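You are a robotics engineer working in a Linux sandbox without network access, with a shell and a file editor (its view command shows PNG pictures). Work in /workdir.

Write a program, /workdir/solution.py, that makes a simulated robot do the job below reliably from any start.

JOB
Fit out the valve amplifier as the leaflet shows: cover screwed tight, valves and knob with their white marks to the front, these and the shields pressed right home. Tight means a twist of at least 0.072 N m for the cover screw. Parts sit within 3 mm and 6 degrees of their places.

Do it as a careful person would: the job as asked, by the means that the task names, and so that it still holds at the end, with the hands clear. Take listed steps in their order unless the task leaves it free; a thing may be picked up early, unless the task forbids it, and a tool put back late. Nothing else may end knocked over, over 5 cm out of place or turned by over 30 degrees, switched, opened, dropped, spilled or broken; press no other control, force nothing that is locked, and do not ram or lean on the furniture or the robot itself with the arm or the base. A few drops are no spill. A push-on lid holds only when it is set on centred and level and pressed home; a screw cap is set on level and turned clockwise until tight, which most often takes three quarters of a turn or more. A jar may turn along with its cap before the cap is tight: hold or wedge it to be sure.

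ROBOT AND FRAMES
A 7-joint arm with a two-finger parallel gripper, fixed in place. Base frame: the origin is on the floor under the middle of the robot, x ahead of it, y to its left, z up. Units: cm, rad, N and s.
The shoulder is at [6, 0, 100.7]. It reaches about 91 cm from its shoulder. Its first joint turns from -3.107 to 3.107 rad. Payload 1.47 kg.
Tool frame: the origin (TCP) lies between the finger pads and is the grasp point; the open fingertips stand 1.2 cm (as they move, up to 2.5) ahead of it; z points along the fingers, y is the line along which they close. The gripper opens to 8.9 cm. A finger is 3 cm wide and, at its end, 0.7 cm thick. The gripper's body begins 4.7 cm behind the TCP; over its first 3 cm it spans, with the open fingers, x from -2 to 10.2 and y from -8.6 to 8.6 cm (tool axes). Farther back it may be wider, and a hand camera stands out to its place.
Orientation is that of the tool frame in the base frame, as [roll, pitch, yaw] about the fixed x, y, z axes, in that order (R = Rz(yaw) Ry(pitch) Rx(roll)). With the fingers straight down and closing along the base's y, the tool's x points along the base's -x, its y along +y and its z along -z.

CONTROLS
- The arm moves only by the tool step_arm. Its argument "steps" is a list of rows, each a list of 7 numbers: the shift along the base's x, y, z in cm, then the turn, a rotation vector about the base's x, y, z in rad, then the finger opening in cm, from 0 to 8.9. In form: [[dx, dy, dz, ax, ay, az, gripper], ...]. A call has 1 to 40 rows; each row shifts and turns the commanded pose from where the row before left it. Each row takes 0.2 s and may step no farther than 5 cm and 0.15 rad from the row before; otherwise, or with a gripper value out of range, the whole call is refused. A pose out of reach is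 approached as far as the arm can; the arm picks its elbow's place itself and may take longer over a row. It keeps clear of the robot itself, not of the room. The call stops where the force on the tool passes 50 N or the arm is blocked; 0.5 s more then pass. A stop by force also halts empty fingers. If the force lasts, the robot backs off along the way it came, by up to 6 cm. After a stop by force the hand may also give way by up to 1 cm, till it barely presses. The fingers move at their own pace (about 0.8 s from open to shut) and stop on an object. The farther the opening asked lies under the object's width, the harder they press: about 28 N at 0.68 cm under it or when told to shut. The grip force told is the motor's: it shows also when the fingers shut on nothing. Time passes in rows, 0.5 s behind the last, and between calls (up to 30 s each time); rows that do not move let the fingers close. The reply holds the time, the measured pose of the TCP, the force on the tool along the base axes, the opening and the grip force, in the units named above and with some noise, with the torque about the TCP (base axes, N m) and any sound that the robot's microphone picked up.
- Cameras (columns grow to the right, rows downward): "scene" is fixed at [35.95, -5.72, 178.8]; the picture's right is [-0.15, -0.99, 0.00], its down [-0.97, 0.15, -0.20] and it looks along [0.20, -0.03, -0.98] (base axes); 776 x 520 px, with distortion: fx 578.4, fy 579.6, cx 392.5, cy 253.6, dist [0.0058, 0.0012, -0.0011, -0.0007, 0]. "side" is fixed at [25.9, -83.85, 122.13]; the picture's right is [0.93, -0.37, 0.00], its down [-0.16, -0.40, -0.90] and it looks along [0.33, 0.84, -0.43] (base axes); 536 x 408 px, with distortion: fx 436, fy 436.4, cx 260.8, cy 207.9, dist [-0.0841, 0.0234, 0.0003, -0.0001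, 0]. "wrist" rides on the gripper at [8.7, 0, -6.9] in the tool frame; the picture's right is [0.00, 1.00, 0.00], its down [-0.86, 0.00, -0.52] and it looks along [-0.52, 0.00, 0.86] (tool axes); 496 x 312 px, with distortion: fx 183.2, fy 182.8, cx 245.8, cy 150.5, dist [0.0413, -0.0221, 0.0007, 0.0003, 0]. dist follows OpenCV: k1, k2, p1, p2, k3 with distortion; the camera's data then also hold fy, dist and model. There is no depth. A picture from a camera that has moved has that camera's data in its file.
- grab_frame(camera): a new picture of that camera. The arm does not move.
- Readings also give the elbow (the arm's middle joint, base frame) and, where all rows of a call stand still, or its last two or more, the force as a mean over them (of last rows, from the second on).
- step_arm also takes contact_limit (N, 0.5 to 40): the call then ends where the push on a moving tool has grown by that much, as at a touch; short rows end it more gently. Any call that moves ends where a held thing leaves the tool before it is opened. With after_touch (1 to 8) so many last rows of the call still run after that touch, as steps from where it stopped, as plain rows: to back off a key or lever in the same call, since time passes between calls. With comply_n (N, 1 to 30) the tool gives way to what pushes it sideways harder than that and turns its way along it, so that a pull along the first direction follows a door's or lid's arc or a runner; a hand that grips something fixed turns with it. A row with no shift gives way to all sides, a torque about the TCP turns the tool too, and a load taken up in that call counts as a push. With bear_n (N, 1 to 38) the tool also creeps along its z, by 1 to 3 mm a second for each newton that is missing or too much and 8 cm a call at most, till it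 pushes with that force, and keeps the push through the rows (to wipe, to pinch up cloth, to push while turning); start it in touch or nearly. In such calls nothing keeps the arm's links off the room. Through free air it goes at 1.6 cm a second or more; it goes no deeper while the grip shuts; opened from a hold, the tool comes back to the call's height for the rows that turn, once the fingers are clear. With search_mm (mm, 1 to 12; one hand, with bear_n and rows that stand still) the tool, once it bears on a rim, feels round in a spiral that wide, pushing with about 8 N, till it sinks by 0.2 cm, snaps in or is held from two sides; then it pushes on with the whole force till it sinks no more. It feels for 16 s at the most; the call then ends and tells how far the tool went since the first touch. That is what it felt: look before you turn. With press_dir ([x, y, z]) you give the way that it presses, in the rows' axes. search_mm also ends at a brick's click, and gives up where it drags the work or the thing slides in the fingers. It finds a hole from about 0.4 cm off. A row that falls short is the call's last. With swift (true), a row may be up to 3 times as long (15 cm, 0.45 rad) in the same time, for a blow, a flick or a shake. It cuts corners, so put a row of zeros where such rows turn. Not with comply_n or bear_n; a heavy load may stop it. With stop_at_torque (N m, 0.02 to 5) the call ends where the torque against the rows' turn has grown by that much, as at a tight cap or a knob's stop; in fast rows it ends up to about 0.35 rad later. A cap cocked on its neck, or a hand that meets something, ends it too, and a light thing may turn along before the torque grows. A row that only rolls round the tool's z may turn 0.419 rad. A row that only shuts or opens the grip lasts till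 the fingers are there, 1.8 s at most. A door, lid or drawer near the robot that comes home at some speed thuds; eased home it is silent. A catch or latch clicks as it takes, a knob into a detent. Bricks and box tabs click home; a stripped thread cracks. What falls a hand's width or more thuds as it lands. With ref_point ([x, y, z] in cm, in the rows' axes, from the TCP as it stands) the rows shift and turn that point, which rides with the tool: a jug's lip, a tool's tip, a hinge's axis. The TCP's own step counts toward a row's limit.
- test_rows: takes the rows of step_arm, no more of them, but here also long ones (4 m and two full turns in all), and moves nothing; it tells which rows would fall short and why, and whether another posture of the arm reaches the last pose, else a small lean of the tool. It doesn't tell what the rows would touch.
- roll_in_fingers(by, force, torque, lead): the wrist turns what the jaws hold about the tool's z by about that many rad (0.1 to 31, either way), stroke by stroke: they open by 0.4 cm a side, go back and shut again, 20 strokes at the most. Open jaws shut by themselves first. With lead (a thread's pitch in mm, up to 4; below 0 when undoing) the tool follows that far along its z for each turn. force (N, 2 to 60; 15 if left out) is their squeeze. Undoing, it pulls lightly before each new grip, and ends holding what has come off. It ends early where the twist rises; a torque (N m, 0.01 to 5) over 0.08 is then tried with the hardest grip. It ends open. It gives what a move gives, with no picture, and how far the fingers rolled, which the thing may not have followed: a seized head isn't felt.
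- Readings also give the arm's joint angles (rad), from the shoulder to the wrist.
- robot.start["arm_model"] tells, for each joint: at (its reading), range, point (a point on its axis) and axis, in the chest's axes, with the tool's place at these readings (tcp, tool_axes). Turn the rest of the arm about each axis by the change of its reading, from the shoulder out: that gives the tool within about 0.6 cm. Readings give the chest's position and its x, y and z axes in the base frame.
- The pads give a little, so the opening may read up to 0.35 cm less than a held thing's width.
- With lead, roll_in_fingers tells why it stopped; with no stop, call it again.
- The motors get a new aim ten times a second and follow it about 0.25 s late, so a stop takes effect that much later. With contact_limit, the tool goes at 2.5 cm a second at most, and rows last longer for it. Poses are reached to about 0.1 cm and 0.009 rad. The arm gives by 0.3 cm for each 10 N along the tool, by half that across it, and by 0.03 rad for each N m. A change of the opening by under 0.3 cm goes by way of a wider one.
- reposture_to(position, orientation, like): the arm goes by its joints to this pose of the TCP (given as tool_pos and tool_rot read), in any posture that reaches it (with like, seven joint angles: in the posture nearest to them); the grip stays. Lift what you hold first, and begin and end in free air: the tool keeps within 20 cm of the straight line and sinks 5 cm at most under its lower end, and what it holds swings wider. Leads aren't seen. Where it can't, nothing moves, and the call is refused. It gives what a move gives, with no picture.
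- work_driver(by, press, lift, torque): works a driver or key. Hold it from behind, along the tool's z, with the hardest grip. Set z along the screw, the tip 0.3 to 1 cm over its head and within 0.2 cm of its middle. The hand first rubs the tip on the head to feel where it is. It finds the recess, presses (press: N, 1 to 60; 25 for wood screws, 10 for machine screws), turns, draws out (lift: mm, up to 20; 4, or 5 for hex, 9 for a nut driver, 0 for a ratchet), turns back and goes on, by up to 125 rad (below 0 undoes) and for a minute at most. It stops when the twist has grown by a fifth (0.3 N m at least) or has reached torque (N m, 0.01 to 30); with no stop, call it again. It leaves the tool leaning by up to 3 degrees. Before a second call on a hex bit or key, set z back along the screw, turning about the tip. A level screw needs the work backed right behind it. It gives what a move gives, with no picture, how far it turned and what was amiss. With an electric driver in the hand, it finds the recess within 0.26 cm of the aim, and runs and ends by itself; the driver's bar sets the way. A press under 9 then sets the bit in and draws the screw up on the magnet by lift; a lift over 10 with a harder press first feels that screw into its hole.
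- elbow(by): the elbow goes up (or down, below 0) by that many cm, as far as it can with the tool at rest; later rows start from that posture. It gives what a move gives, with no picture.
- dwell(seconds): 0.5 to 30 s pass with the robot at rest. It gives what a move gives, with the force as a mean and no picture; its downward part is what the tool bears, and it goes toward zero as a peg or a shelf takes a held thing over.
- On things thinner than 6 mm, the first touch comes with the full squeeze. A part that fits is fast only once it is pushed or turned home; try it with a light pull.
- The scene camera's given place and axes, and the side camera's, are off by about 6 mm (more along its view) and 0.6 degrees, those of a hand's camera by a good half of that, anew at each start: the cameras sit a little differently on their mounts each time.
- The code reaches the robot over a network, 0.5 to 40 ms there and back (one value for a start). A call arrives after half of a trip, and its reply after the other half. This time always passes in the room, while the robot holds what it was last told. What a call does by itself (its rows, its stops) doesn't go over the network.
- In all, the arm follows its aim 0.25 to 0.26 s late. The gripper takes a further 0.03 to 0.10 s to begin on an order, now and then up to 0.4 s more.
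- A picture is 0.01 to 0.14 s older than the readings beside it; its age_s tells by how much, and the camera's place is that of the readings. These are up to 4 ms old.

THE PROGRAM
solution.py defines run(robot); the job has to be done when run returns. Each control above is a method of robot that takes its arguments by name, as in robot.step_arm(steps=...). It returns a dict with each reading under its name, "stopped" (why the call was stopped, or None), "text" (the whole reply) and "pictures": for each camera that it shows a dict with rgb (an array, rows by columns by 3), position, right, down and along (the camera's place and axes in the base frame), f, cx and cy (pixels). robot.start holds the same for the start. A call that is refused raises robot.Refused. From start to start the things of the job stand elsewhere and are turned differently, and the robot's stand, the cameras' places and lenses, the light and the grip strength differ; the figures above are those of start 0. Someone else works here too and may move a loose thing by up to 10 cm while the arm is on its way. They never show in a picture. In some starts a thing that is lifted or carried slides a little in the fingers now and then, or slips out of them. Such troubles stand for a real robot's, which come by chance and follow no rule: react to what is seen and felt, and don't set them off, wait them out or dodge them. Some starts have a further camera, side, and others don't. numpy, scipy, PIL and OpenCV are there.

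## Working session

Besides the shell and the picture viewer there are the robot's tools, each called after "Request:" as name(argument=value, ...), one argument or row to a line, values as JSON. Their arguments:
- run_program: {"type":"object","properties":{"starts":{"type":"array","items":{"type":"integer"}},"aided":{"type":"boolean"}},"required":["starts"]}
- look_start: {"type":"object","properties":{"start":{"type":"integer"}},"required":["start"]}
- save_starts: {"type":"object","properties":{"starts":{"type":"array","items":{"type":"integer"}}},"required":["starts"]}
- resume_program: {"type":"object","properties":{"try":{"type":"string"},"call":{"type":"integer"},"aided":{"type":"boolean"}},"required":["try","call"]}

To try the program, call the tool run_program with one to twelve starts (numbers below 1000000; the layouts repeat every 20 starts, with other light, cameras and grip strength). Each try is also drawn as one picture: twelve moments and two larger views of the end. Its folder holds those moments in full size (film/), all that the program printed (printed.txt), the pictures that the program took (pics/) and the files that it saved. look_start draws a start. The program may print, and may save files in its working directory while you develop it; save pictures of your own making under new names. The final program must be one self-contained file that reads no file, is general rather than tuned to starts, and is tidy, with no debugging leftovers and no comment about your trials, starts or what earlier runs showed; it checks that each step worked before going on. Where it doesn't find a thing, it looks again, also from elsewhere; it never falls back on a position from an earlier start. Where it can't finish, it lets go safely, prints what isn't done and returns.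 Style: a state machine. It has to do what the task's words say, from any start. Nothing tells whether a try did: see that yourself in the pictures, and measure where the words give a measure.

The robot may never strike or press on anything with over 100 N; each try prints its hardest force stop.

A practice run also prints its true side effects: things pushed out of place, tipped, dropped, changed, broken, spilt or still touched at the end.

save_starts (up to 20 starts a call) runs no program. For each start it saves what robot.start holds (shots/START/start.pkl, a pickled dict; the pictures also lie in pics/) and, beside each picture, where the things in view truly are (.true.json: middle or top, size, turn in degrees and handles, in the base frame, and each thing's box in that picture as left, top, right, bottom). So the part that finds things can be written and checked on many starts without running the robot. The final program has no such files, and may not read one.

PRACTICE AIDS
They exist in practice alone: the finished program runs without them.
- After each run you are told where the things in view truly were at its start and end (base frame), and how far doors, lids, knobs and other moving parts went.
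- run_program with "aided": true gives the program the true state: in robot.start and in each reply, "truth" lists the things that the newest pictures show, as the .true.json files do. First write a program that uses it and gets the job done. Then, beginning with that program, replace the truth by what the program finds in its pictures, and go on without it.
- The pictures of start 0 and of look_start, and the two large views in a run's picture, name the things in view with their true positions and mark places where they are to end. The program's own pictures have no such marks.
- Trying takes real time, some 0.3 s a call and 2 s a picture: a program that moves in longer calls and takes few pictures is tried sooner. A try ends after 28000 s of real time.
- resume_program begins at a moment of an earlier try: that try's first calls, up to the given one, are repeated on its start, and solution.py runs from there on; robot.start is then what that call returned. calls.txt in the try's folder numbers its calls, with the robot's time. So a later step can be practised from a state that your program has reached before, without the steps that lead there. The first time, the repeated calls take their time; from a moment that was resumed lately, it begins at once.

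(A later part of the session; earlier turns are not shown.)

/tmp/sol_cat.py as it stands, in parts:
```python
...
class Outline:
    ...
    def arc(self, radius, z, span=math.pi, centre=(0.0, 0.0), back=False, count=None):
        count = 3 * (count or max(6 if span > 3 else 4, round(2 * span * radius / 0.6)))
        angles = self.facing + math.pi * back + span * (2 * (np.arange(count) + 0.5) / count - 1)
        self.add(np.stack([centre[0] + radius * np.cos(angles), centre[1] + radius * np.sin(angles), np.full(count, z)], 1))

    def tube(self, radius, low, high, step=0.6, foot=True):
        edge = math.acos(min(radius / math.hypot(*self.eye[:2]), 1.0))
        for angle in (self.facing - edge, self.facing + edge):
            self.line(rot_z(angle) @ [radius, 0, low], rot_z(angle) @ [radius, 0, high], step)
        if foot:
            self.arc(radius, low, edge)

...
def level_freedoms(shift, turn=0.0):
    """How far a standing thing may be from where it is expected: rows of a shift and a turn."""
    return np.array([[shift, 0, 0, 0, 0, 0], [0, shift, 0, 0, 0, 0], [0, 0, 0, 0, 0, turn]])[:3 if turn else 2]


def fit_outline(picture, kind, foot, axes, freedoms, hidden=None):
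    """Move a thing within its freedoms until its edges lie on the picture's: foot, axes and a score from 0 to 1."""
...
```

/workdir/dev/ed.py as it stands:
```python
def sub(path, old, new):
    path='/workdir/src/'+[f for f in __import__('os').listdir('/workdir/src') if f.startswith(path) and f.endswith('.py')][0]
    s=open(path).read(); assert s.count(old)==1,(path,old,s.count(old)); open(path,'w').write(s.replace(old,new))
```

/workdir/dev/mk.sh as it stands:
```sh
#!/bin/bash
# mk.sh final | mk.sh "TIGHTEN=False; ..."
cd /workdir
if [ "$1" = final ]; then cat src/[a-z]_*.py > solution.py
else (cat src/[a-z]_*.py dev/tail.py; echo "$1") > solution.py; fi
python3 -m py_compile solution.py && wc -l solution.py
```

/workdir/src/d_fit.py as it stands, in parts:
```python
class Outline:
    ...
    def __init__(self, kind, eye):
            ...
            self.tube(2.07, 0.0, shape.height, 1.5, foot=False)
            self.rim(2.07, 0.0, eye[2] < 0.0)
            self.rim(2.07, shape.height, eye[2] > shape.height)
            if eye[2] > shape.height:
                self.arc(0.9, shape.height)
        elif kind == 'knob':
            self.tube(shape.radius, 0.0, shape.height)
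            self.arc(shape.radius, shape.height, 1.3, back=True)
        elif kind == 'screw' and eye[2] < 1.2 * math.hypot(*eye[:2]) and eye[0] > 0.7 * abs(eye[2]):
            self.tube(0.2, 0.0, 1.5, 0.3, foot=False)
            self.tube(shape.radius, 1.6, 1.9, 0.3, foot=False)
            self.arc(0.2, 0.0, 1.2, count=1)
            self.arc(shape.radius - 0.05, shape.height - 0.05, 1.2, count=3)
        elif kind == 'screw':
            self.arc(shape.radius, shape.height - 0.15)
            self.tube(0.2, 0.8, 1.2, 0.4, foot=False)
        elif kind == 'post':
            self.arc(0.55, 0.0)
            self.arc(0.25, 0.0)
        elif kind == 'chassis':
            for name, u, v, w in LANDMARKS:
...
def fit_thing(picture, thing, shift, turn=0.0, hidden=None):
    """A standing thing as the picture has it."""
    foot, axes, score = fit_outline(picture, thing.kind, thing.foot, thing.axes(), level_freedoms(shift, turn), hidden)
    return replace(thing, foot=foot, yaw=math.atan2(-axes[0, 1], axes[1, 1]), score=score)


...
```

```bash
cd /workdir && cat dev/ed.py && cat dev/tail.py | head -120 && cat dev/off.py && cat dev/x11.py && cat dev/t11.py
```

```text
def sub(path, old, new):
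    path='/workdir/src/'+[f for f in __import__('os').listdir('/workdir/src') if f.startswith(path) and f.endswith('.py')][0]
    s=open(path).read(); assert s.count(old)==1,(path,old,s.count(old)); open(path,'w').write(s.replace(old,new))


# ---- development wrapper
import pickle, time, traceback
np.set_printoptions(precision=2, suppress=True, linewidth=220)
NAMES = {'amplifier chassis': 'chassis', 'transformer cover': 'cover', 'cover screw': 'screw', 'volume knob': 'knob', 'rectifier valve': 'rectifier', 'driver valve': 'driver', 'power valve': 'power', 'valve shield': 'shield', 'valve rack': 'rack', 'cover screw block': 'block', 'blue screwdriver block': 'stand', 'electric cross screwdriver': 'tool'}
PLAIN = ('t', 'tool_pos', 'tool_rot', 'force', 'mean force', 'moment', 'finger_gap', 'gripper_force', 'joint angles', 'elbow', 'chest position', 'chest axes', "joints allow a turn about the tool's z of")
class Spy:
    def __init__(s, robot):
        s.r, s.start, s.Refused, s.log, s.job, s.state, s.truth, s.n = robot, robot.start, robot.Refused, [], None, '', [], 0
    def __getattr__(s, name):
        def call(**kw):
            d = getattr(s.r, name)(**kw); s.n += 1; j = s.job
            if name == 'grab_frame':
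                s.truth = d.get('truth', [])
                s.log.append(dict(n=s.n, state=s.state, step=(j.action, j.place.name) if j.steps else None, nsteps=len(j.steps), cam=kw['camera'], pic=d['pictures'][kw['camera']], truth=s.truth,
                                  reply={k: v for k, v in j.arm.reply.items() if k not in ('pictures', 'truth', 'arm_model')}, mount=j.eyes.mount.copy(), holding=j.holding, yaw=j.yaw, opening=j.arm.opening, snapped=j.arm.snapped,
                                  hold=j.hold and vars(j.hold).copy(), part=j.part and vars(j.part).copy(), chassis=j.world.chassis and vars(j.world.chassis).copy(), bias=j.bias and [vars(b).copy() for b in j.bias], visited=list(j.world.visited),
                                  loose=[vars(t).copy() for t in j.world.loose], emptied=set(j.world.emptied), fitted=[p.name for p in j.world.fitted], corr=dict(j.eyes.corrections)))
            else:
                extra = [l for l in d['text'].split('\n') if l.split(':')[0] not in PLAIN and 'so far' not in l]
                feel = s.state in ('feel_in', 'press_in', 'press_top', 'drive', 'put_back', 'set_down', 'turn_knob') and j.steps and ('contact_limit' in kw or 'bear_n' in kw or 'mean force' in d and len(kw['steps']) == 3)
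                if feel:
                    print(f"      #{s.n} foot", np.array(d['tool_pos']) + Rotation.from_euler('xyz', d['tool_rot']).apply(j.hold.foot) - j.site, 'bear' if 'bear_n' in kw else 'line' if 'contact_limit' in kw else 'nudge', d.get('mean force', d['force']), f"Mz={d['moment'][2]} gap={d['finger_gap']}", [e[:40] for e in extra] or '')
                elif extra or VERBOSE:
                    print(f"      #{s.n} {name} { {k: v for k, v in kw.items() if k not in ('steps', 'press_dir', 'like', 'position', 'orientation')} } t={d['t']} p={d['tool_pos']} F={d.get('mean force', d['force'])} gap={d['finger_gap']} gf={d['gripper_force']}", [e[:90] for e in extra])
            return d
        return call
    def true(s, kind, near):
        best = None
        for x in s.truth:
            if NAMES.get(x['name']) == kind:
                h = {'chassis': 11.0, 'tool': 30.6}.get(kind, KINDS[kind].height)
                t = Thing(kind, np.array([*x['centre'][:2], x['centre'][2] - h / 2]), wrap(math.radians(x['yaw'] + {'chassis': 90, 'knob': -90}.get(kind, 0))), x['tilt'])
                if best is None or math.dist(t.foot, near) < math.dist(best.foot, near): best = t
        return best
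    def cmp(s, tag, t):
        g = s.true(t.kind, t.foot)
        e = wrap(t.yaw - g.yaw) if g else 0
        if t.kind in ('cover', 'block', 'stand'): e = wrap(2 * e) / 2
        if t.kind == 'tool': e = wrap(4 * e) / 4
        if t.kind in ('screw', 'shield'): e = 0
        print(f'   {tag} {t.kind} {t.foot} s={t.score:.2f}', f'err {t.foot - g.foot} yaw {math.degrees(e):.1f} tilt {g.score}' if g else 'no truth')
class DevJob(Job):
    pass
def traced(name):
    def state(self):
        spy = self.robot; spy.state = name; t0 = time.process_time()
        if name != 'next': print(f"#{spy.n} t={self.arm.reply['t']} {name} {self.place.name if self.steps else ''}")
        place = self.place if self.steps else None
        out = getattr(Job, name)(self)
        if name == 'calibrate': print('   mount', np.round(self.eyes.mount, 3).tolist()); spy.cmp('', self.world.chassis)
        if name in ('survey', 'calibrate', 'sweep'): print('   ', [(t.kind, np.round(t.foot[:2], 1).tolist(), round(t.score, 2)) for t in self.world.loose])
        if name in ('locate', 'approach'): spy.cmp('', self.part)
        if name in ('locate', 'grasp', 'carry'): print(f'   hold {self.hold.foot} lean {math.degrees(self.hold.lean):.1f} spin {math.degrees(self.hold.spin):.1f}')
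        if name == 'carry':
            A = self.arm.axes @ self.hold.axes(); h = {'tool': 30.6}.get(self.hold.kind, KINDS[self.hold.kind].height) / 2
            spy.cmp('in hand', Thing(self.hold.kind, self.arm.at(self.hold.foot) + h * (A[:, 2] - UP), math.atan2(A[1, 0], A[0, 0])))
            spy.cmp('fit', self.eyes.fit_chassis(self.picture, self.world.chassis))
        if name == 'check':
            if PEEK and spy.log[-1]['state'] != 'check': self.eyes.hand()
            if spy.log[-1]['state'] == 'check': spy.cmp('RESULT', self.world.at_home(place))
            if place.kind == 'screw': spy.cmp('RESULT', self.world.at_home(PLACES[0]))
        return out
    return state
for _s in State:
    if _s is not State.DONE: setattr(DevJob, _s.name.lower(), traced(_s.name.lower()))
VERBOSE = False; ONLY = None; RESUME = None; FIRST = 'NEXT'; PEEK = True; experiment = None
def make_job(robot):
    spy = Spy(robot)
    if not RESUME:
        spy.job = job = DevJob(spy); return spy, job
    import base64, zlib
    st, e = pickle.loads(zlib.decompress(base64.b64decode(RESUME)))
    spy.start = st; spy.job = job = DevJob(spy); spy.n = e['n']
    job.arm.note(robot.start if 'tool_pos' in robot.start else robot.dwell(seconds=0.5)); job.arm.opening = e['opening']; job.arm.snapped = e['snapped']
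    w = job.world; w.chassis = Thing(**e['chassis']); w.loose = [Thing(**t) for t in e['loose']]; w.emptied = e['emptied']; w.visited = e['visited']
    w.fitted = [p for p in PLACES if p.name in e['fitted']]; job.eyes.mount = e['mount']; job.eyes.corrections = e['corr']; job.calibrated = True
    job.holding = e['holding']; job.hold = e['hold'] and Hold(**e['hold']); job.part = e['part'] and Thing(**e['part']); job.yaw = e.get('yaw', 0.0)
    job.bias = e['bias'] and [Hold(**b) for b in e['bias']]
    job.steps = job.steps[[(a, p.name) for a, p in job.steps].index(e['step']):]
    return spy, job
def run(robot):
    import sys
    out = sys.stdout; sys.stdout = open('trace.txt', 'w')
    spy, job = make_job(robot)
    job.steps = [s for s in job.steps if ONLY is None or s[1].kind in ONLY]
    try:
        if experiment: experiment(spy, job)
        else: job.run(State[FIRST]) if RESUME else job.run()
    except Exception: traceback.print_exc(file=sys.stdout)
    sys.stdout.close(); sys.stdout = out
    lines = open('trace.txt').read().splitlines()
    for l in [l for l in lines if l and l[0] not in ' #'][-(40 if experiment else 6):]: print(l[:200 if experiment else 120])
    pickle.dump(dict(log=spy.log, start={k: v for k, v in spy.start.items()}), open('log.pkl', 'wb'))
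# offline helpers: all sources in this namespace, logs as pictures
import pickle, sys, glob, os
os.environ['OMP_NUM_THREADS']='1'
_src=''.join(open(p).read() for p in sorted(glob.glob('/workdir/src/[a-z]_*.py'))); open('/tmp/sol_cat.py','w').write(_src)
exec(compile(_src,'/tmp/sol_cat.py','exec'))
np.set_printoptions(precision=2, suppress=True, linewidth=200)
NAMES = {'amplifier chassis': 'chassis', 'transformer cover': 'cover', 'cover screw': 'screw', 'volume knob': 'knob', 'rectifier valve': 'rectifier', 'driver valve': 'driver', 'power valve': 'power', 'valve shield': 'shield', 'valve rack': 'rack', 'cover screw block': 'block', 'blue screwdriver block': 'stand', 'electric cross screwdriver': 'tool'}
def log(run): return pickle.load(open(f'/workdir/runs/{run}/log.pkl','rb'))
class FakeArm(Arm):
    def __init__(s,e): s.note(e['reply']); s.opening=s.gap
class FakeRobot:
    def __init__(s,e): s.e=e
    def grab_frame(s,camera): return {'pictures':{camera:s.e['pic']}}
def restore(e):
    w=World(); w.chassis=e['chassis'] and Thing(**e['chassis']); w.loose=[Thing(**t) for t in e['loose'] if t['kind'] in KINDS]; w.visited=e.get('visited',[]); w.emptied=set(e['emptied']); w.fitted=[p for p in PLACES if p.name in e['fitted']]
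    arm=FakeArm(e); eyes=Eyes(FakeRobot(e),arm,w); eyes.mount=e['mount']; eyes.corrections=e['corr']
    return w,arm,eyes,(eyes.hand() if e['cam']=='wrist' else eyes.fixed(e['cam']))
def trues(e,kind):
    out=[]
    for x in e['truth']:
        if NAMES.get(x['name'])==kind:
            h={'chassis':11.0,'tool':30.6}.get(kind,KINDS[kind].height)
            out.append(Thing(kind,np.array([*x['centre'][:2],x['centre'][2]-h/2]),wrap(math.radians(x['yaw']+{'chassis':90,'knob':-90}.get(kind,0))),x['tilt']))
    return out
def true_near(e,kind,at): return min(trues(e,kind),key=lambda t:math.dist(t.foot,at),default=None)
def crop(P,point,h,size=240,img=None):
    im=cv2.getRectSubPix(P.rgb if img is None else img,(2*h,2*h),tuple(map(float,P.project(point))))
    return cv2.resize(im,(size,size),interpolation=cv2.INTER_CUBIC)
def save(name,img): cv2.imwrite(f'/workdir/v/{name}.png',np.ascontiguousarray(img[...,::-1]))
def world_of(e):
    w=World(); w.chassis=Thing(**e['chassis']); w.loose=[Thing(**t) for t in e['loose']]; w.visited=list(e['visited']); w.emptied=set(e['emptied']); w.fitted=[p for p in PLACES if p.name in e['fitted']]
    return w
# drop parts on purpose and photograph them
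def experiment(spy, job):
    arm = job.arm; rng = np.random.default_rng(int(abs(spy.start['pictures']['scene']['position'][0] * 1000)))
    s = State.SURVEY
    while s is not State.NEXT: s = getattr(job, s.name.lower())()
    for step in [s for s in job.steps if s[0] == 'fit' and s[1].kind in ('screw', 'knob', 'shield')]:
        job.steps = [step]; kind = step[1].kind
        try:
            job.locate(); job.approach(); job.grasp()
            job.yaw, _ = job.planner.choose_yaw(job.hold, job.place)
            sp = np.r_[hand_spheres(arm.gap), job.hold.spheres()]
            path = job.planner.route(arm.pose, arm.joints[6], job.over(job.place.clear + 2.0), sp, kind)
            k = min(int(rng.integers(2, 12)), len(path) - 2)
            rows = arm.rows_through(path)[:k + 5]
            steps = [[*map(float, r), float(arm.opening if i < k else KINDS[kind].width + 0.8)] for i, r in enumerate(rows)]
            arm.note(spy.step_arm(steps=steps)); job.holding = False; arm.opening = 8.9
            lost = job.hold.pose(np.zeros(3), 0)[:3] * 0 + path[k][:3] + tool_axes(*path[k][3:]) @ job.hold.foot
            job.rise_to(job.world.bench + 20)
            spy.state = 'far'; job.go_to_see(np.r_[lost[:2], job.world.bench], 24.0)
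            T = truths(spy, kind); spy.log[-1]['lost'] = lost
            T = [x for x in T if all(math.dist(x['centre'][:2], t.foot[:2]) > 0.7 for t in job.world.of_kind(kind))]
            if not T: print(kind, 'not seen', lost); continue
            x = min(T, key=lambda x: math.dist(x['centre'][:2], lost[:2])); print(kind, k, lost, x['centre'], x['yaw'], x['tilt'])
            spy.log[-1]['fallen'] = x
            spy.state = 'near'; job.go_to_see(np.array(x['centre']), 18.0); job.eyes.hand(); spy.log[-1]['fallen'] = x
            if x['tilt'] < 10 and kind != 'screw':
                job.world.visited.append(Thing(kind, np.r_[x['centre'][:2], 73.0]).prism()); job.world.loose.append(Thing('knob' if kind == 'knob' else 'other stand', np.r_[x['centre'][:2], 73.0 + (kind == 'shield') * 1.1])) if kind == 'shield' else None
        except Trouble as t:
            print(kind, 'trouble', t); job.holding = False; arm.opening = 8.9; job.rise_to(job.world.bench + 20)
    spy.state = 'end'; job.surveys = 0; job.park(); job.eyes.fixed('scene')
exec(open('dev/off.py').read())
S=pickle.load(open('dev/fallen.pkl','rb')); ims=[]
def draw(P,t,im,c,h,size,col):
    own=np.array(Outline(t.kind,(P.place-t.foot)@t.axes()).strokes).reshape(-1,3)
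    for p in P.project(t.foot+own@t.axes().T): cv2.circle(im,tuple(np.round((p-P.project(c)+h)*size/2/h).astype(int)),1,col,-1)
for run,e in S:
    x=e['fallen']
    if NAMES[x['name']]!='screw' or x['tilt']<10: continue
    w,arm,eyes,P=restore(e); c=np.array(x['centre']); fits=[]
    for yaw in np.radians(np.arange(0,360,30)):
        t=Thing('screw',np.r_[c[:2]+rot_z(yaw)[:2,0],w.bench+0.2],yaw,tipped=math.radians(81)); fits.append(fit_thing(P,t,0.45,0.3))
    fits.sort(key=lambda t:-t.score); t=fits[0]
    rev=max(f.score for f in fits if abs(wrap(f.yaw-t.yaw))>2)
    print(run,e['state'],round(np.linalg.norm(P.place-c)),'score',round(t.score,2),'rev',round(rev,2),'err',t.point(0,0,1)-c,'yaw',round(math.degrees(t.yaw)),x['yaw'])
    h=round(2.0*183/np.linalg.norm(P.place-c)); im=crop(P,c,h,200); im=np.clip(im*(70/np.median(im)),0,255).astype(np.uint8); draw(P,t,im,c,h,200,(0,255,0)); ims.append(im)
ims+= [ims[0]*0]*(-len(ims)%6); save('a',np.vstack([np.hstack(ims[i:i+6]) for i in range(0,len(ims),6)]))
```

```bash
cd /workdir && cat > /tmp/e.py <<'EOF'
exec(open('dev/ed.py').read())
sub('d', "elif kind == 'screw' and eye[2] < 1.2 * math.hypot(*eye[:2]) and eye[0] > 0.7 * abs(eye[2]):", "elif kind == 'lying screw':")
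sub('d', """            self.tube(shape.radius, 1.6, 1.9, 0.3, foot=False)
            self.arc(0.2, 0.0, 1.2, count=1)
            self.arc(shape.radius - 0.05, shape.height - 0.05, 1.2, count=3)""", """            self.tube(0.45, 1.6, 1.9, 0.3, foot=False)
            self.arc(0.2, 0.0, 1.2, count=1)
            self.arc(0.4, 1.95, 1.2, count=3)""")
sub('d', "foot, axes, score = fit_outline(picture, thing.kind, thing.foot, thing.axes(), level_freedoms(shift, turn), hidden)", """look = 'lying screw' if thing.tipped and thing.kind == 'screw' else thing.kind
    foot, axes, score = fit_outline(picture, look, thing.foot, thing.axes(), level_freedoms(shift, turn), hidden)""")
EOF
python3 /tmp/e.py && dev/mk.sh final && cp -r src src_041
```

```text
1961 solution.py
```

Request:
run_program(
  starts=[201,204,212,213,214,215,216,217,218,219,220,222],
)

```text
start 201: the program ran to its end; ended at 712 s after 469 calls; force stops 0; side effects: none; picture: runs/041_start201/film.png
truly, at the start (base frame, cm): amplifier chassis middle [43.8, 2.0, 78.5], turned -90.0 degrees; transformer cover middle [45.4, -25.3, 75.6], turned -81.0 degrees; cover screw middle [56.1, -29.9, 75.6], turned -175.0 degrees; volume knob middle [55.1, -17.1, 73.9], turned -27.0 degrees; rectifier valve middle [50.3, 23.1, 79.5], turned -147.0 degrees; driver valve middle [38.5, 30.7, 78.6], turned 153.0 degrees; driver valve middle [42.3, 23.4, 78.6], turned -132.0 degrees; power valve middle [46.5, 30.5, 80.4], turned 138.0 degrees; power valve middle [54.5, 30.2, 80.4], turned -167.0 degrees; valve shield middle [35.5, -17.4, 77.1], turned 31.0 degrees; valve shield middle [37.1, -24.9, 77.1], turned 152.0 degrees; cross screwdriver middle [61.3, 9.7, 74.5], turned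 -86.0 degrees; valve rack middle [46.4, 26.9, 74.3], turned -92.0 degrees; amplifier leaflet middle [77.9, 5.5, 86.3], turned -90.0 degrees; electric cross screwdriver middle [64.0, -27.0, 88.9], turned -91.0 degrees; way bar (green end pushed in: it drives in; red: o middle [63.5, -27.0, 83.8], slid to 0.5 (shut -0.5, open 0.5)
truly, at the end (base frame, cm): amplifier chassis middle [43.8, 2.0, 78.5], turned -90.0 degrees; transformer cover middle [50.4, 2.0, 81.4], turned -91.0 degrees; cover screw middle [50.4, -1.9, 83.4], turned -178.0 degrees; volume knob middle [37.2, 2.0, 79.9], turned -91.0 degrees; rectifier valve middle [43.6, 2.0, 82.8], turned 180.0 degrees; driver valve middle [37.8, -4.8, 81.8], turned 180.0 degrees; driver valve middle [37.8, 8.8, 81.9], turned 180.0 degrees; power valve middle [43.3, -9.8, 83.8], turned 180.0 degrees; power valve middle [43.4, 13.7, 83.8], turned 180.0 degrees; valve shield middle [37.8, 8.8, 82.9], turned 116.0 degrees; valve shield middle [37.8, -4.8, 82.9], turned 180.0 degrees; electric cross screwdriver middle [63.9, -27.1, 88.9], turned -92.0 degrees; cover screw block middle [55.9, -28.1, 74.2], turned -85.0 degrees; way bar (green end pushed in: it drives in; red: o middle [63.4, -27.1, 83.8], slid to 0.5 (shut -0.5, open 0.5)
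truly, parts that move: way bar (green end pushed in: it drives in; red: o slides from -5 (shut) to 5 (open) mm: 5 at the start, 5 to 5 on the way, 5 at the end; electric cross screwdriver shaft turns from 0 (shut) to 360 (open) degrees: -0 at the start, -4646.6 to -0 on the way, -0 at the end
approach: the screw no longer stands as it did
The amplifier is fitted out.

start 204: the program ran to its end; ended at 697 s after 450 calls; force stops 0; side effects: none; picture: runs/041_start204/film.png
truly, at the start (base frame, cm): amplifier chassis middle [58.8, -8.0, 78.5], turned -90.0 degrees; transformer cover middle [59.8, -32.1, 75.6], turned -100.0 degrees; cover screw middle [70.2, -38.6, 75.6], turned -171.0 degrees; cover screw middle [70.8, -42.2, 75.6], turned -171.0 degrees; volume knob middle [69.3, -26.8, 73.9], turned -95.0 degrees; rectifier valve middle [63.7, 14.4, 79.5], turned -145.0 degrees; driver valve middle [51.6, 21.5, 78.6], turned 155.0 degrees; driver valve middle [55.7, 14.4, 78.6], turned -130.0 degrees; power valve middle [59.6, 21.6, 80.4], turned 140.0 degrees; power valve middle [67.6, 21.7, 80.4], turned -165.0 degrees; valve shield middle [52.0, -30.1, 77.1], turned -5.0 degrees; valve shield middle [50.8, -42.1, 77.1], turned 171.0 degrees; valve rack middle [59.6, 18.0, 74.3], turned -90.0 degrees; woofer screw middle [57.3, 33.1, 75.6], turned 180.0 degrees; electric cross screwdriver middle [67.7, 38.5, 88.9], turned -90.0 degrees
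truly, at the end (base frame, cm): amplifier chassis middle [58.8, -8.0, 78.5], turned -90.0 degrees; transformer cover middle [65.4, -7.9, 81.4], turned -90.0 degrees; cover screw middle [65.4, -11.9, 83.4], turned 134.0 degrees; cover screw middle [65.4, -4.1, 83.4], turned 45.0 degrees; volume knob middle [52.2, -8.0, 79.9], turned -89.0 degrees; rectifier valve middle [58.6, -8.0, 82.9], turned 180.0 degrees; driver valve middle [52.7, -14.8, 81.9], turned 180.0 degrees; driver valve middle [52.7, -1.2, 81.9], turned 180.0 degrees; power valve middle [58.4, -19.8, 83.8], turned 180.0 degrees; power valve middle [58.3, 3.8, 83.7], turned 180.0 degrees; valve shield middle [52.8, -14.8, 82.9], turned 9.0 degrees; valve shield middle [52.8, -1.2, 82.9], turned -142.0 degrees; cross screwdriver middle [50.0, 36.0, 74.5], turned -90.0 degrees; woofer screw middle [57.3, 33.1, 75.6], turned 180.0 degrees; valve rack middle [59.6, 18.0, 74.3], turned -90.0 degrees; woofer screw middle [57.3, 36.7, 75.6], turned 180.0 degrees
truly, parts that move: way bar (green end pushed in: it drives in; red: o slides from -5 (shut) to 5 (open) mm: 5 at the start, 5 to 5 on the way, 5 at the end; electric cross screwdriver shaft turns from 0 (shut) to 360 (open) degrees: -0 at the start, -4530.9 to -0 on the way, -0 at the end
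The amplifier is fitted out.

start 212: the program ran to its end; ended at 490 s after 268 calls; force stops 0; side effects: none; picture: runs/041_start212/film.png
truly, at the start (base frame, cm): amplifier chassis middle [58.8, -8.0, 78.5], turned -90.0 degrees; transformer cover middle [59.8, -31.0, 75.6], turned -84.0 degrees; volume knob middle [69.8, -28.4, 73.9], turned -50.0 degrees; rectifier valve middle [61.0, 13.0, 79.5], turned -150.0 degrees; driver valve middle [49.6, 21.1, 78.6], turned 150.0 degrees; driver valve middle [53.0, 13.6, 78.6], turned -135.0 degrees; power valve middle [57.6, 20.4, 80.4], turned 135.0 degrees; power valve middle [65.5, 19.8, 80.4], turned -170.0 degrees; valve shield middle [50.4, -27.3, 77.1], turned 166.0 degrees; valve shield middle [51.4, -34.5, 77.1], turned 162.0 degrees; valve rack middle [57.3, 16.9, 74.3], turned -95.0 degrees; electric cross screwdriver middle [67.7, 38.5, 88.9], turned -90.0 degrees; cross screwdriver middle [50.0, 36.0, 74.5], turned -90.0 degrees; woofer screw middle [57.3, 36.7, 75.6], turned 180.0 degrees; way bar (green end pushed in: it drives in; red: o middle [67.2, 38.5, 83.8], slid to 0.5 (shut -0.5, open 0.5); woofer screw middle [57.3, 40.3, 75.6], turned 180.0 degrees
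truly, at the end (base frame, cm): amplifier chassis middle [58.8, -8.0, 78.5], turned -90.0 degrees; transformer cover middle [65.4, -8.1, 81.4], turned -90.0 degrees; volume knob middle [56.3, -2.1, 79.7], turned 19.0 degrees; rectifier valve middle [61.0, 13.0, 79.5], turned -150.0 degrees; driver valve middle [49.6, 21.1, 78.6], turned 150.0 degrees; driver valve middle [53.0, 13.6, 78.6], turned -135.0 degrees; power valve middle [57.6, 20.4, 80.4], turned 135.0 degrees; power valve middle [65.5, 19.8, 80.4], turned -170.0 degrees; valve shield middle [50.4, -27.3, 77.1], turned 166.0 degrees; valve shield middle [51.4, -34.5, 77.1], turned 162.0 degrees; cross screwdriver middle [50.0, 36.0, 74.5], turned -90.0 degrees; valve rack middle [57.3, 16.9, 74.3], turned -95.0 degrees; woofer screw middle [57.3, 36.7, 75.6], turned 180.0 degrees
truly, parts that move: way bar (green end pushed in: it drives in; red: o slides from -5 (shut) to 5 (open) mm: 5 at the start, 5 to 5 on the way, 5 at the end; electric cross screwdriver shaft turns from 0 (shut) to 360 (open) degrees: -0 at the start, -4428.4 to -0 on the way, -0 at the end
carry: the arm was stopped on its way: stopped in row 26: the held thing left the tool; the commanded pose is now the measured one
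recover: the knob is not in the fingers
locate: no knob is found
locate: no knob is found
locate: no knob is found
locate: no knob is found
approach: the knob no longer stands as it did
locate: no knob is found
Not done: fit the knob, fit the rectifier, fit the right driver valve, fit the left driver valve, fit the right shield, fit the left shield, fit the right power valve, fit the left power valve

start 213: the program ran to its end; ended at 689 s after 450 calls; force stops 0; side effects: none; picture: runs/041_start213/film.png
truly, at the start (base frame, cm): amplifier chassis middle [32.4, -29.6, 78.5], turned -135.0 degrees; transformer cover middle [14.2, -51.5, 75.6], turned -132.0 degrees; cover screw middle [19.4, -57.1, 75.6], turned 143.0 degrees; cover screw middle [17.2, -60.0, 75.6], turned 143.0 degrees; volume knob middle [25.9, -50.6, 73.9], turned -27.0 degrees; rectifier valve middle [49.7, -18.7, 79.5], turned 170.0 degrees; driver valve middle [46.2, -5.2, 78.6], turned 110.0 degrees; driver valve middle [44.0, -13.1, 78.6], turned -175.0 degrees; power valve middle [51.9, -10.8, 80.4], turned 95.0 degrees; power valve middle [57.6, -16.4, 80.4], turned 150.0 degrees; valve shield middle [12.8, -36.6, 77.1], turned 139.0 degrees; valve shield middle [6.8, -44.3, 77.1], turned 123.0 degrees; electric cross screwdriver middle [27.0, -64.2, 88.9], turned -130.0 degrees; cover screw block middle [18.3, -58.5, 74.2], turned -127.0 degrees; way bar (green end pushed in: it drives in; red: o middle [26.6, -63.9, 83.8], slid to 0.5 (shut -0.5, open 0.5); electric cross screwdriver shaft middle [27.1, -64.3, 78.5], turned to -0.0 degrees (shut 0.0, open 360.0)
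truly, at the end (base frame, cm): amplifier chassis middle [32.4, -29.6, 78.5], turned -135.0 degrees; transformer cover middle [37.0, -34.2, 81.4], turned -135.0 degrees; cover screw middle [39.8, -31.5, 83.4], turned 132.0 degrees; cover screw middle [34.3, -37.0, 83.4], turned 160.0 degrees; volume knob middle [27.7, -24.9, 79.9], turned -135.0 degrees; rectifier valve middle [32.3, -29.4, 82.9], turned 135.0 degrees; driver valve middle [23.3, -30.1, 81.9], turned 135.0 degrees; driver valve middle [32.9, -20.5, 81.8], turned 135.0 degrees; power valve middle [23.8, -37.6, 83.8], turned 135.0 degrees; power valve middle [40.4, -20.9, 83.8], turned 135.0 degrees; valve shield middle [33.0, -20.5, 82.9], turned -122.0 degrees; valve shield middle [23.3, -30.1, 82.9], turned 156.0 degrees; valve rack middle [49.4, -13.3, 74.3], turned -135.0 degrees; woofer screw middle [60.4, 0.6, 75.6], turned 135.0 degrees; cross screwdriver middle [57.3, 7.8, 74.5], turned -135.0 degrees; electric cross screwdriver middle [71.6, -3.0, 88.9], turned -135.0 degrees
truly, parts that move: way bar (green end pushed in: it drives in; red: o slides from -5 (shut) to 5 (open) mm: 5 at the start, 5 to 5 on the way, 5 at the end; electric cross screwdriver shaft turns from 0 (shut) to 360 (open) degrees: -0 at the start, -4510.6 to -0 on the way, -0 at the end
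The amplifier is fitted out.

start 214: the program ran to its end; ended at 701 s after 473 calls; force stops 0; side effects: none; picture: runs/041_start214/film.png
truly, at the start (base frame, cm): amplifier chassis middle [53.8, -8.0, 78.5], turned -90.0 degrees; transformer cover middle [55.4, -37.5, 75.6], turned -77.0 degrees; cover screw middle [63.7, -37.9, 75.6], turned -177.0 degrees; cover screw middle [63.9, -41.5, 75.6], turned -177.0 degrees; volume knob middle [55.0, -27.9, 73.9], turned 160.0 degrees; rectifier valve middle [67.0, 13.3, 79.5], turned -151.0 degrees; driver valve middle [55.8, 21.8, 78.6], turned 149.0 degrees; driver valve middle [59.0, 14.2, 78.6], turned -136.0 degrees; power valve middle [63.8, 20.9, 80.4], turned 134.0 degrees; power valve middle [71.7, 20.1, 80.4], turned -171.0 degrees; valve shield middle [47.3, -27.4, 77.1], turned 180.0 degrees; valve shield middle [47.6, -40.1, 77.1], turned 172.0 degrees; electric cross screwdriver middle [62.7, 38.5, 88.9], turned -90.0 degrees; woofer screw middle [52.3, 33.1, 75.6], turned 180.0 degrees; way bar (green end pushed in: it drives in; red: o middle [62.2, 38.5, 83.8], slid to 0.5 (shut -0.5, open 0.5); cross screwdriver middle [45.0, 36.0, 74.5], turned -90.0 degrees
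truly, at the end (base frame, cm): amplifier chassis middle [53.8, -8.0, 78.5], turned -90.0 degrees; transformer cover middle [60.5, -8.0, 81.4], turned -90.0 degrees; cover screw middle [60.4, -11.9, 83.4], turned 172.0 degrees; cover screw middle [60.4, -4.1, 83.4], turned 142.0 degrees; volume knob middle [47.2, -8.0, 79.9], turned -90.0 degrees; rectifier valve middle [53.6, -8.0, 82.8], turned 180.0 degrees; driver valve middle [47.8, -14.8, 81.9], turned 180.0 degrees; driver valve middle [47.8, -1.2, 81.9], turned 180.0 degrees; power valve middle [53.3, -19.8, 83.7], turned 180.0 degrees; power valve middle [53.5, 3.7, 83.7], turned 180.0 degrees; valve shield middle [47.8, -1.2, 82.9], turned -121.0 degrees; valve shield middle [47.8, -14.8, 82.9], turned -163.0 degrees; cross screwdriver middle [45.0, 36.0, 74.5], turned -90.0 degrees; woofer screw middle [52.3, 33.1, 75.6], turned 180.0 degrees; woofer screw middle [52.3, 36.7, 75.6], turned 180.0 degrees; electric cross screwdriver middle [62.7, 38.5, 88.9], turned -90.0 degrees
truly, parts that move: way bar (green end pushed in: it drives in; red: o slides from -5 (shut) to 5 (open) mm: 5 at the start, 5 to 5 on the way, 5 at the end; electric cross screwdriver shaft turns from 0 (shut) to 360 (open) degrees: -0 at the start, -5043.4 to -0 on the way, -0 at the end
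The amplifier is fitted out.

start 215: the program ran to its end; ended at 693 s after 461 calls; force stops 0; side effects: none; picture: runs/041_start215/film.png
truly, at the start (base frame, cm): amplifier chassis middle [48.8, -3.0, 78.5], turned -90.0 degrees; transformer cover middle [48.0, -28.6, 75.6], turned -84.0 degrees; cover screw middle [56.7, -34.4, 75.6], turned 161.0 degrees; cover screw middle [55.6, -37.8, 75.6], turned 161.0 degrees; volume knob middle [69.5, -12.2, 73.9], turned -41.0 degrees; rectifier valve middle [55.6, 19.6, 79.5], turned -145.0 degrees; driver valve middle [43.5, 26.7, 78.6], turned 155.0 degrees; driver valve middle [47.6, 19.6, 78.6], turned -130.0 degrees; power valve middle [51.5, 26.8, 80.4], turned 140.0 degrees; power valve middle [59.5, 26.8, 80.4], turned -165.0 degrees; valve shield middle [39.0, -21.7, 77.1], turned 178.0 degrees; valve shield middle [39.3, -31.0, 77.1], turned 157.0 degrees; valve rack middle [51.6, 23.2, 74.3], turned -90.0 degrees; electric cross screwdriver middle [57.7, 43.5, 88.9], turned -90.0 degrees; woofer screw middle [47.3, 38.1, 75.6], turned 180.0 degrees; cross screwdriver middle [70.1, 2.4, 74.5], turned -75.0 degrees
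truly, at the end (base frame, cm): amplifier chassis middle [48.8, -3.0, 78.5], turned -90.0 degrees; transformer cover middle [55.4, -3.1, 81.4], turned -90.0 degrees; cover screw middle [55.4, 0.9, 83.4], turned 139.0 degrees; cover screw middle [55.4, -6.9, 83.4], turned 149.0 degrees; volume knob middle [42.2, -3.0, 79.9], turned -91.0 degrees; rectifier valve middle [48.6, -3.0, 82.8], turned 180.0 degrees; driver valve middle [42.7, -9.8, 81.9], turned 180.0 degrees; driver valve middle [42.8, 3.8, 81.9], turned 180.0 degrees; power valve middle [48.3, -14.8, 83.8], turned 180.0 degrees; power valve middle [48.3, 8.8, 83.8], turned 180.0 degrees; valve shield middle [42.8, 3.8, 82.9], turned -102.0 degrees; valve shield middle [42.8, -9.8, 82.9], turned -178.0 degrees; valve rack middle [51.6, 23.2, 74.3], turned -90.0 degrees
truly, parts that move: way bar (green end pushed in: it drives in; red: o slides from -5 (shut) to 5 (open) mm: 5 at the start, 5 to 5 on the way, 5 at the end; electric cross screwdriver shaft turns from 0 (shut) to 360 (open) degrees: -0 at the start, -4627.9 to -0 on the way, -0 at the end
grasp: the cover is not in the fingers
The amplifier is fitted out.

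start 216: the program ran to its end; ended at 181 s after 98 calls; force stops 0; side effects: none; picture: runs/041_start216/film.png
truly, at the start (base frame, cm): amplifier chassis middle [58.8, 2.0, 78.5], turned -90.0 degrees; transformer cover middle [61.3, -26.9, 75.6], turned -96.0 degrees; cover screw middle [68.6, -28.2, 75.6], turned -168.0 degrees; cover screw middle [69.3, -31.7, 75.6], turned -168.0 degrees; volume knob middle [71.6, -17.3, 73.9], turned 164.0 degrees; rectifier valve middle [65.0, 24.3, 79.5], turned -142.0 degrees; driver valve middle [52.6, 30.8, 78.6], turned 158.0 degrees; driver valve middle [57.0, 23.8, 78.6], turned -127.0 degrees; power valve middle [60.6, 31.2, 80.4], turned 143.0 degrees; power valve middle [68.6, 31.7, 80.4], turned -162.0 degrees; valve shield middle [49.9, -20.4, 77.1], turned -157.0 degrees; valve shield middle [53.9, -28.3, 77.1], turned -167.0 degrees; valve rack middle [60.8, 27.6, 74.3], turned -87.0 degrees; electric cross screwdriver middle [67.7, 48.5, 88.9], turned -90.0 degrees
truly, at the end (base frame, cm): amplifier chassis middle [58.8, 2.0, 78.5], turned -90.0 degrees; transformer cover middle [59.2, -30.3, 75.8], turned -85.0 degrees; cover screw middle [68.7, -28.2, 75.6], turned -169.0 degrees; cover screw middle [69.4, -31.7, 75.6], turned -169.0 degrees; volume knob middle [71.6, -17.3, 73.9], turned 164.0 degrees; rectifier valve middle [65.0, 24.3, 79.5], turned -142.0 degrees; driver valve middle [52.6, 30.8, 78.6], turned 158.0 degrees; driver valve middle [57.0, 23.8, 78.6], turned -127.0 degrees; power valve middle [60.6, 31.2, 80.4], turned 143.0 degrees; power valve middle [68.6, 31.7, 80.4], turned -162.0 degrees; valve shield middle [49.9, -20.4, 77.1], turned -157.0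 degrees; valve shield middle [53.3, -28.9, 77.1], turned -178.0 degrees
truly, parts that move: way bar (green end pushed in: it drives in; red: o slides from -5 (shut) to 5 (open) mm: 5 at the start, 5 to 5 on the way, 5 at the end; electric cross screwdriver shaft turns from 0 (shut) to 360 (open) degrees: -0 at the start, -0 to -0 on the way, -0 at the end
grasp: the cover is not in the fingers
carry: the arm was stopped on its way: stopped in row 11: the held thing left the tool; the commanded pose is now the measured one
recover: the cover is not in the fingers
locate: no cover is found
locate: no cover is found
locate: no cover is found
locate: no cover is found
locate: no cover is found
Not done: fit the cover, fit the right screw, fit the left screw, tighten the right screw, tighten the left screw, put back the screwdriver, fit the knob, fit the rectifier, fit the right driver valve, fit the left driver valve, fit the right shield, fit the left shield, fit the right power valve, fit the left power valve

start 217: the program ran to its end; ended at 730 s after 455 calls; force stops 0; side effects: none; picture: runs/041_start217/film.png
truly, at the start (base frame, cm): amplifier chassis middle [63.8, -3.0, 78.5], turned -90.0 degrees; transformer cover middle [65.0, -25.6, 75.6], turned -110.0 degrees; cover screw middle [70.7, -34.9, 75.6], turned -176.0 degrees; cover screw middle [71.0, -38.5, 75.6], turned -176.0 degrees; volume knob middle [73.0, -24.2, 73.9], turned -21.0 degrees; rectifier valve middle [69.2, 17.8, 79.5], turned -145.0 degrees; driver valve middle [57.2, 25.1, 78.6], turned 155.0 degrees; driver valve middle [61.2, 17.8, 78.6], turned -130.0 degrees; power valve middle [65.2, 25.0, 80.4], turned 140.0 degrees; power valve middle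 [73.2, 25.0, 80.4], turned -165.0 degrees; valve shield middle [56.0, -22.3, 77.1], turned 159.0 degrees; valve shield middle [60.9, -37.6, 77.1], turned 155.0 degrees; electric cross screwdriver middle [83.8, -23.0, 88.9], turned -123.0 degrees
truly, at the end (base frame, cm): amplifier chassis middle [63.8, -3.0, 78.5], turned -90.0 degrees; transformer cover middle [70.4, -3.0, 81.4], turned -90.0 degrees; cover screw middle [70.4, -6.9, 83.4], turned 133.0 degrees; cover screw middle [70.4, 0.9, 83.4], turned 117.0 degrees; volume knob middle [57.2, -3.0, 79.9], turned -89.0 degrees; rectifier valve middle [63.6, -3.0, 82.9], turned 180.0 degrees; driver valve middle [57.8, -9.8, 81.8], turned 180.0 degrees; driver valve middle [57.8, 3.8, 82.0], turned 180.0 degrees; power valve middle [63.3, -14.8, 83.7], turned 180.0 degrees; power valve middle [63.3, 8.7, 83.8], turned 180.0 degrees; valve shield middle [57.8, 3.8, 82.9], turned -132.0 degrees; valve shield middle [57.8, -9.8, 82.9], turned 170.0 degrees
truly, parts that move: way bar (green end pushed in: it drives in; red: o slides from -5 (shut) to 5 (open) mm: 5 at the start, 5 to 5 on the way, 5 at the end; electric cross screwdriver shaft turns from 0 (shut) to 360 (open) degrees: -0 at the start, -5104.6 to -0 on the way, -0 at the end
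The amplifier is fitted out.

start 218: the program ran to its end; ended at 172 s after 94 calls; force stops 0; side effects: none; picture: runs/041_start218/film.png
truly, at the start (base frame, cm): amplifier chassis middle [58.8, 2.0, 78.5], turned -90.0 degrees; transformer cover middle [59.3, -22.6, 75.6], turned -84.0 degrees; cover screw middle [69.0, -29.0, 75.6], turned 163.0 degrees; cover screw middle [68.0, -32.5, 75.6], turned 163.0 degrees; volume knob middle [73.2, -14.8, 73.9], turned 55.0 degrees; rectifier valve middle [63.6, 23.0, 79.5], turned -139.0 degrees; driver valve middle [50.9, 28.9, 78.6], turned 161.0 degrees; driver valve middle [55.6, 22.2, 78.6], turned -124.0 degrees; power valve middle [58.9, 29.7, 80.4], turned 146.0 degrees; power valve middle [66.9, 30.5, 80.4], turned -159.0 degrees; valve shield middle [49.8, -20.0, 77.1], turned 168.0 degrees; valve shield middle [59.6, -32.5, 77.1], turned -164.0 degrees; valve rack middle [59.3, 26.1, 74.3], turned -84.0 degrees
truly, at the end (base frame, cm): amplifier chassis middle [58.8, 2.0, 78.5], turned -90.0 degrees; transformer cover middle [65.4, 2.0, 81.4], turned 90.0 degrees; cover screw middle [69.2, -17.3, 73.3], turned -174.0 degrees; cover screw middle [65.4, -1.9, 83.9], turned -123.0 degrees; volume knob middle [73.2, -14.8, 73.9], turned 55.0 degrees; rectifier valve middle [63.6, 23.0, 79.5], turned -139.0 degrees; driver valve middle [50.9, 28.9, 78.6], turned 161.0 degrees; driver valve middle [55.6, 22.2, 78.6], turned -124.0 degrees; power valve middle [58.9, 29.7, 80.4], turned 146.0 degrees; power valve middle [66.9, 30.5, 80.4], turned -159.0 degrees; valve shield middle [49.8, -20.0, 77.1], turned 168.0 degrees; valve shield middle [59.6, -32.5, 77.1], turned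 -164.0 degrees
truly, parts that move: way bar (green end pushed in: it drives in; red: o slides from -5 (shut) to 5 (open) mm: 5 at the start, 5 to 5 on the way, 5 at the end; electric cross screwdriver shaft turns from 0 (shut) to 360 (open) degrees: -0 at the start, -0 to -0 on the way, -0 at the end
carry: the arm was stopped on its way: stopped in row 20: the held thing left the tool; the commanded pose is now the measured one
recover: the screw is not in the fingers
locate: no screw is found
locate: no screw is found
locate: no screw is found
locate: no screw is found
locate: no screw is found
locate: no screw is found
locate: no screw is found
locate: no screw is found
Not done: fit the left screw, tighten the right screw, tighten the left screw, put back the screwdriver, fit the knob, fit the rectifier, fit the right driver valve, fit the left driver valve, fit the right shield, fit the left shield, fit the right power valve, fit the left power valve

start 219: the program ran to its end; ended at 681 s after 451 calls; force stops 0; side effects: none; picture: runs/041_start219/film.png
truly, at the start (base frame, cm): amplifier chassis middle [48.8, 2.0, 78.5], turned -90.0 degrees; transformer cover middle [50.3, -21.5, 75.6], turned -99.0 degrees; cover screw middle [57.7, -31.1, 75.6], turned -180.0 degrees; volume knob middle [57.6, -19.9, 73.9], turned -49.0 degrees; rectifier valve middle [55.1, 23.9, 79.5], turned -142.0 degrees; driver valve middle [42.8, 30.5, 78.6], turned 158.0 degrees; driver valve middle [47.2, 23.5, 78.6], turned -127.0 degrees; power valve middle [50.8, 30.9, 80.4], turned 143.0 degrees; power valve middle [58.8, 31.2, 80.4], turned -162.0 degrees; valve shield middle [40.9, -20.1, 77.1], turned 160.0 degrees; valve shield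 middle [42.7, -31.2, 77.1], turned 63.0 degrees; valve rack middle [51.0, 27.3, 74.3], turned -87.0 degrees; cross screwdriver middle [68.6, 1.2, 74.5], turned -103.0 degrees; electric cross screwdriver middle [68.6, -21.5, 88.9], turned -53.0 degrees; way bar (green end pushed in: it drives in; red: o middle [68.2, -21.8, 83.8], slid to 0.5 (shut -0.5, open 0.5); electric cross screwdriver middle [57.7, 48.5, 88.9], turned -90.0 degrees
truly, at the end (base frame, cm): amplifier chassis middle [48.8, 2.0, 78.5], turned -90.0 degrees; transformer cover middle [55.4, 1.9, 81.4], turned 90.0 degrees; cover screw middle [55.4, 5.9, 83.4], turned 136.0 degrees; cover screw middle [55.4, -1.9, 83.4], turned -171.0 degrees; volume knob middle [42.2, 2.0, 79.9], turned -91.0 degrees; rectifier valve middle [48.6, 2.0, 82.9], turned 180.0 degrees; driver valve middle [42.8, -4.8, 81.9], turned 180.0 degrees; driver valve middle [42.8, 8.8, 81.9], turned 180.0 degrees; power valve middle [48.4, -9.8, 83.8], turned 180.0 degrees; power valve middle [48.4, 13.8, 83.7], turned 180.0 degrees; valve shield middle [42.8, 8.8, 82.9], turned -154.0 degrees; valve shield middle [42.8, -4.8, 82.9], turned 104.0 degrees; valve rack middle [51.0, 27.3, 74.3], turned -87.0 degrees; electric cross screwdriver middle [68.6, -21.8, 88.9], turned -53.0 degrees; cross screwdriver middle [68.6, 1.2, 74.5], turned -103.0 degrees; way bar (green end pushed in: it drives in; red: o middle [68.2, -22.0, 83.8], slid to 0.5 (shut -0.5, open 0.5)
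truly, parts that move: way bar (green end pushed in: it drives in; red: o slides from -5 (shut) to 5 (open) mm: 5 at the start, 5 to 5 on the way, 5 at the end; electric cross screwdriver shaft turns from 0 (shut) to 360 (open) degrees: -0 at the start, -4477.8 to -0 on the way, -0 at the end
The amplifier is fitted out.

start 220: the program ran to its end; ended at 767 s after 502 calls; force stops 0; side effects: none; picture: runs/041_start220/film.png
truly, at the start (base frame, cm): amplifier chassis middle [53.8, -8.0, 78.5], turned -90.0 degrees; transformer cover middle [52.6, -36.4, 75.6], turned -88.0 degrees; cover screw middle [62.6, -36.9, 75.6], turned 164.0 degrees; cover screw middle [61.6, -40.3, 75.6], turned 164.0 degrees; volume knob middle [52.9, -27.6, 73.9], turned -50.0 degrees; rectifier valve middle [65.8, 16.9, 79.5], turned -141.0 degrees; driver valve middle [53.3, 23.3, 78.6], turned 159.0 degrees; driver valve middle [57.8, 16.3, 78.6], turned -126.0 degrees; power valve middle [61.3, 23.8, 80.4], turned 144.0 degrees; power valve middle [69.3, 24.3, 80.4], turned -161.0 degrees; valve shield middle [44.2, -31.2, 77.1], turned 180.0 degrees; valve shield middle [45.7, -41.5, 77.1], turned 179.0 degrees
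truly, at the end (base frame, cm): amplifier chassis middle [53.8, -8.0, 78.5], turned -90.0 degrees; transformer cover middle [60.5, -8.1, 81.4], turned 90.0 degrees; cover screw middle [60.4, -4.1, 83.4], turned 132.0 degrees; cover screw middle [60.4, -11.9, 83.4], turned 167.0 degrees; volume knob middle [47.2, -8.0, 79.9], turned -91.0 degrees; rectifier valve middle [53.6, -8.0, 82.8], turned 180.0 degrees; driver valve middle [47.8, -14.8, 81.8], turned 180.0 degrees; driver valve middle [47.8, -1.2, 81.8], turned 180.0 degrees; power valve middle [53.4, -19.8, 83.7], turned 180.0 degrees; power valve middle [53.3, 3.8, 83.7], turned -180.0 degrees; valve shield middle [47.8, -14.8, 82.9], turned -155.0 degrees; valve shield middle [47.8, -1.2, 82.9], turned -133.0 degrees; cross screwdriver middle [45.0, 36.0, 74.5], turned -90.0 degrees; woofer screw middle [52.3, 33.1, 75.6], turned 180.0 degrees; woofer screw middle [52.3, 36.7, 75.6], turned 180.0 degrees; electric cross screwdriver middle [62.7, 38.5, 88.9], turned -90.0 degrees
truly, parts that move: way bar (green end pushed in: it drives in; red: o slides from -5 (shut) to 5 (open) mm: 5 at the start, 5 to 5 on the way, 5 at the end; electric cross screwdriver shaft turns from 0 (shut) to 360 (open) degrees: -0 at the start, -4576.9 to -0 on the way, -0 at the end
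approach: the cover no longer stands as it did
The amplifier is fitted out.

start 222: the program ran to its end; ended at 778 s after 498 calls; force stops 0; side effects: none; picture: runs/041_start222/film.png
truly, at the start (base frame, cm): amplifier chassis middle [63.8, 7.0, 78.5], turned -90.0 degrees; transformer cover middle [65.7, -20.1, 75.6], turned -88.0 degrees; volume knob middle [82.0, -7.8, 73.9], turned -10.0 degrees; rectifier valve middle [67.1, 27.9, 79.5], turned -137.0 degrees; driver valve middle [54.2, 33.4, 78.6], turned 163.0 degrees; driver valve middle [59.1, 26.9, 78.6], turned -122.0 degrees; power valve middle [62.1, 34.5, 80.4], turned 148.0 degrees; power valve middle [70.0, 35.6, 80.4], turned -157.0 degrees; valve shield middle [56.0, -14.8, 77.1], turned 48.0 degrees; valve shield middle [54.3, -25.4, 77.1], turned -154.0 degrees; electric cross screwdriver middle [83.5, -17.8, 88.9], turned -86.0 degrees; cover screw block middle [74.9, -20.8, 74.2], turned -90.0 degrees; way bar (green end pushed in: it drives in; red: o middle [83.0, -17.8, 83.8], slid to 0.5 (shut -0.5, open 0.5); blue screwdriver block middle [83.6, -17.8, 76.5], turned -86.0 degrees
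truly, at the end (base frame, cm): amplifier chassis middle [63.8, 7.0, 78.5], turned -90.0 degrees; transformer cover middle [70.4, 7.1, 81.4], turned -90.0 degrees; cover screw middle [70.4, 10.9, 83.4], turned -171.0 degrees; cover screw middle [70.4, 3.1, 83.4], turned 158.0 degrees; volume knob middle [57.2, 7.0, 79.9], turned -91.0 degrees; rectifier valve middle [63.6, 7.0, 82.8], turned 180.0 degrees; driver valve middle [57.7, 0.2, 81.9], turned 180.0 degrees; driver valve middle [57.7, 13.8, 81.9], turned 180.0 degrees; power valve middle [63.4, -4.8, 83.7], turned 180.0 degrees; power valve middle [63.4, 18.7, 83.8], turned 180.0 degrees; valve shield middle [57.8, 0.2, 82.9], turned 76.0 degrees; valve shield middle [57.8, 13.8, 82.9], turned -120.0 degrees
truly, parts that move: way bar (green end pushed in: it drives in; red: o slides from -5 (shut) to 5 (open) mm: 5 at the start, 5 to 5 on the way, 5 at the end; electric cross screwdriver shaft turns from 0 (shut) to 360 (open) degrees: -0 at the start, -4546 to -0 on the way, -0 at the end
approach: the cover no longer stands as it did
carry: the arm was stopped on its way: stopped in row 8: the held thing left the tool; the commanded pose is now the measured one
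recover: the shield is not in the fingers
The amplifier is fitted out.
```

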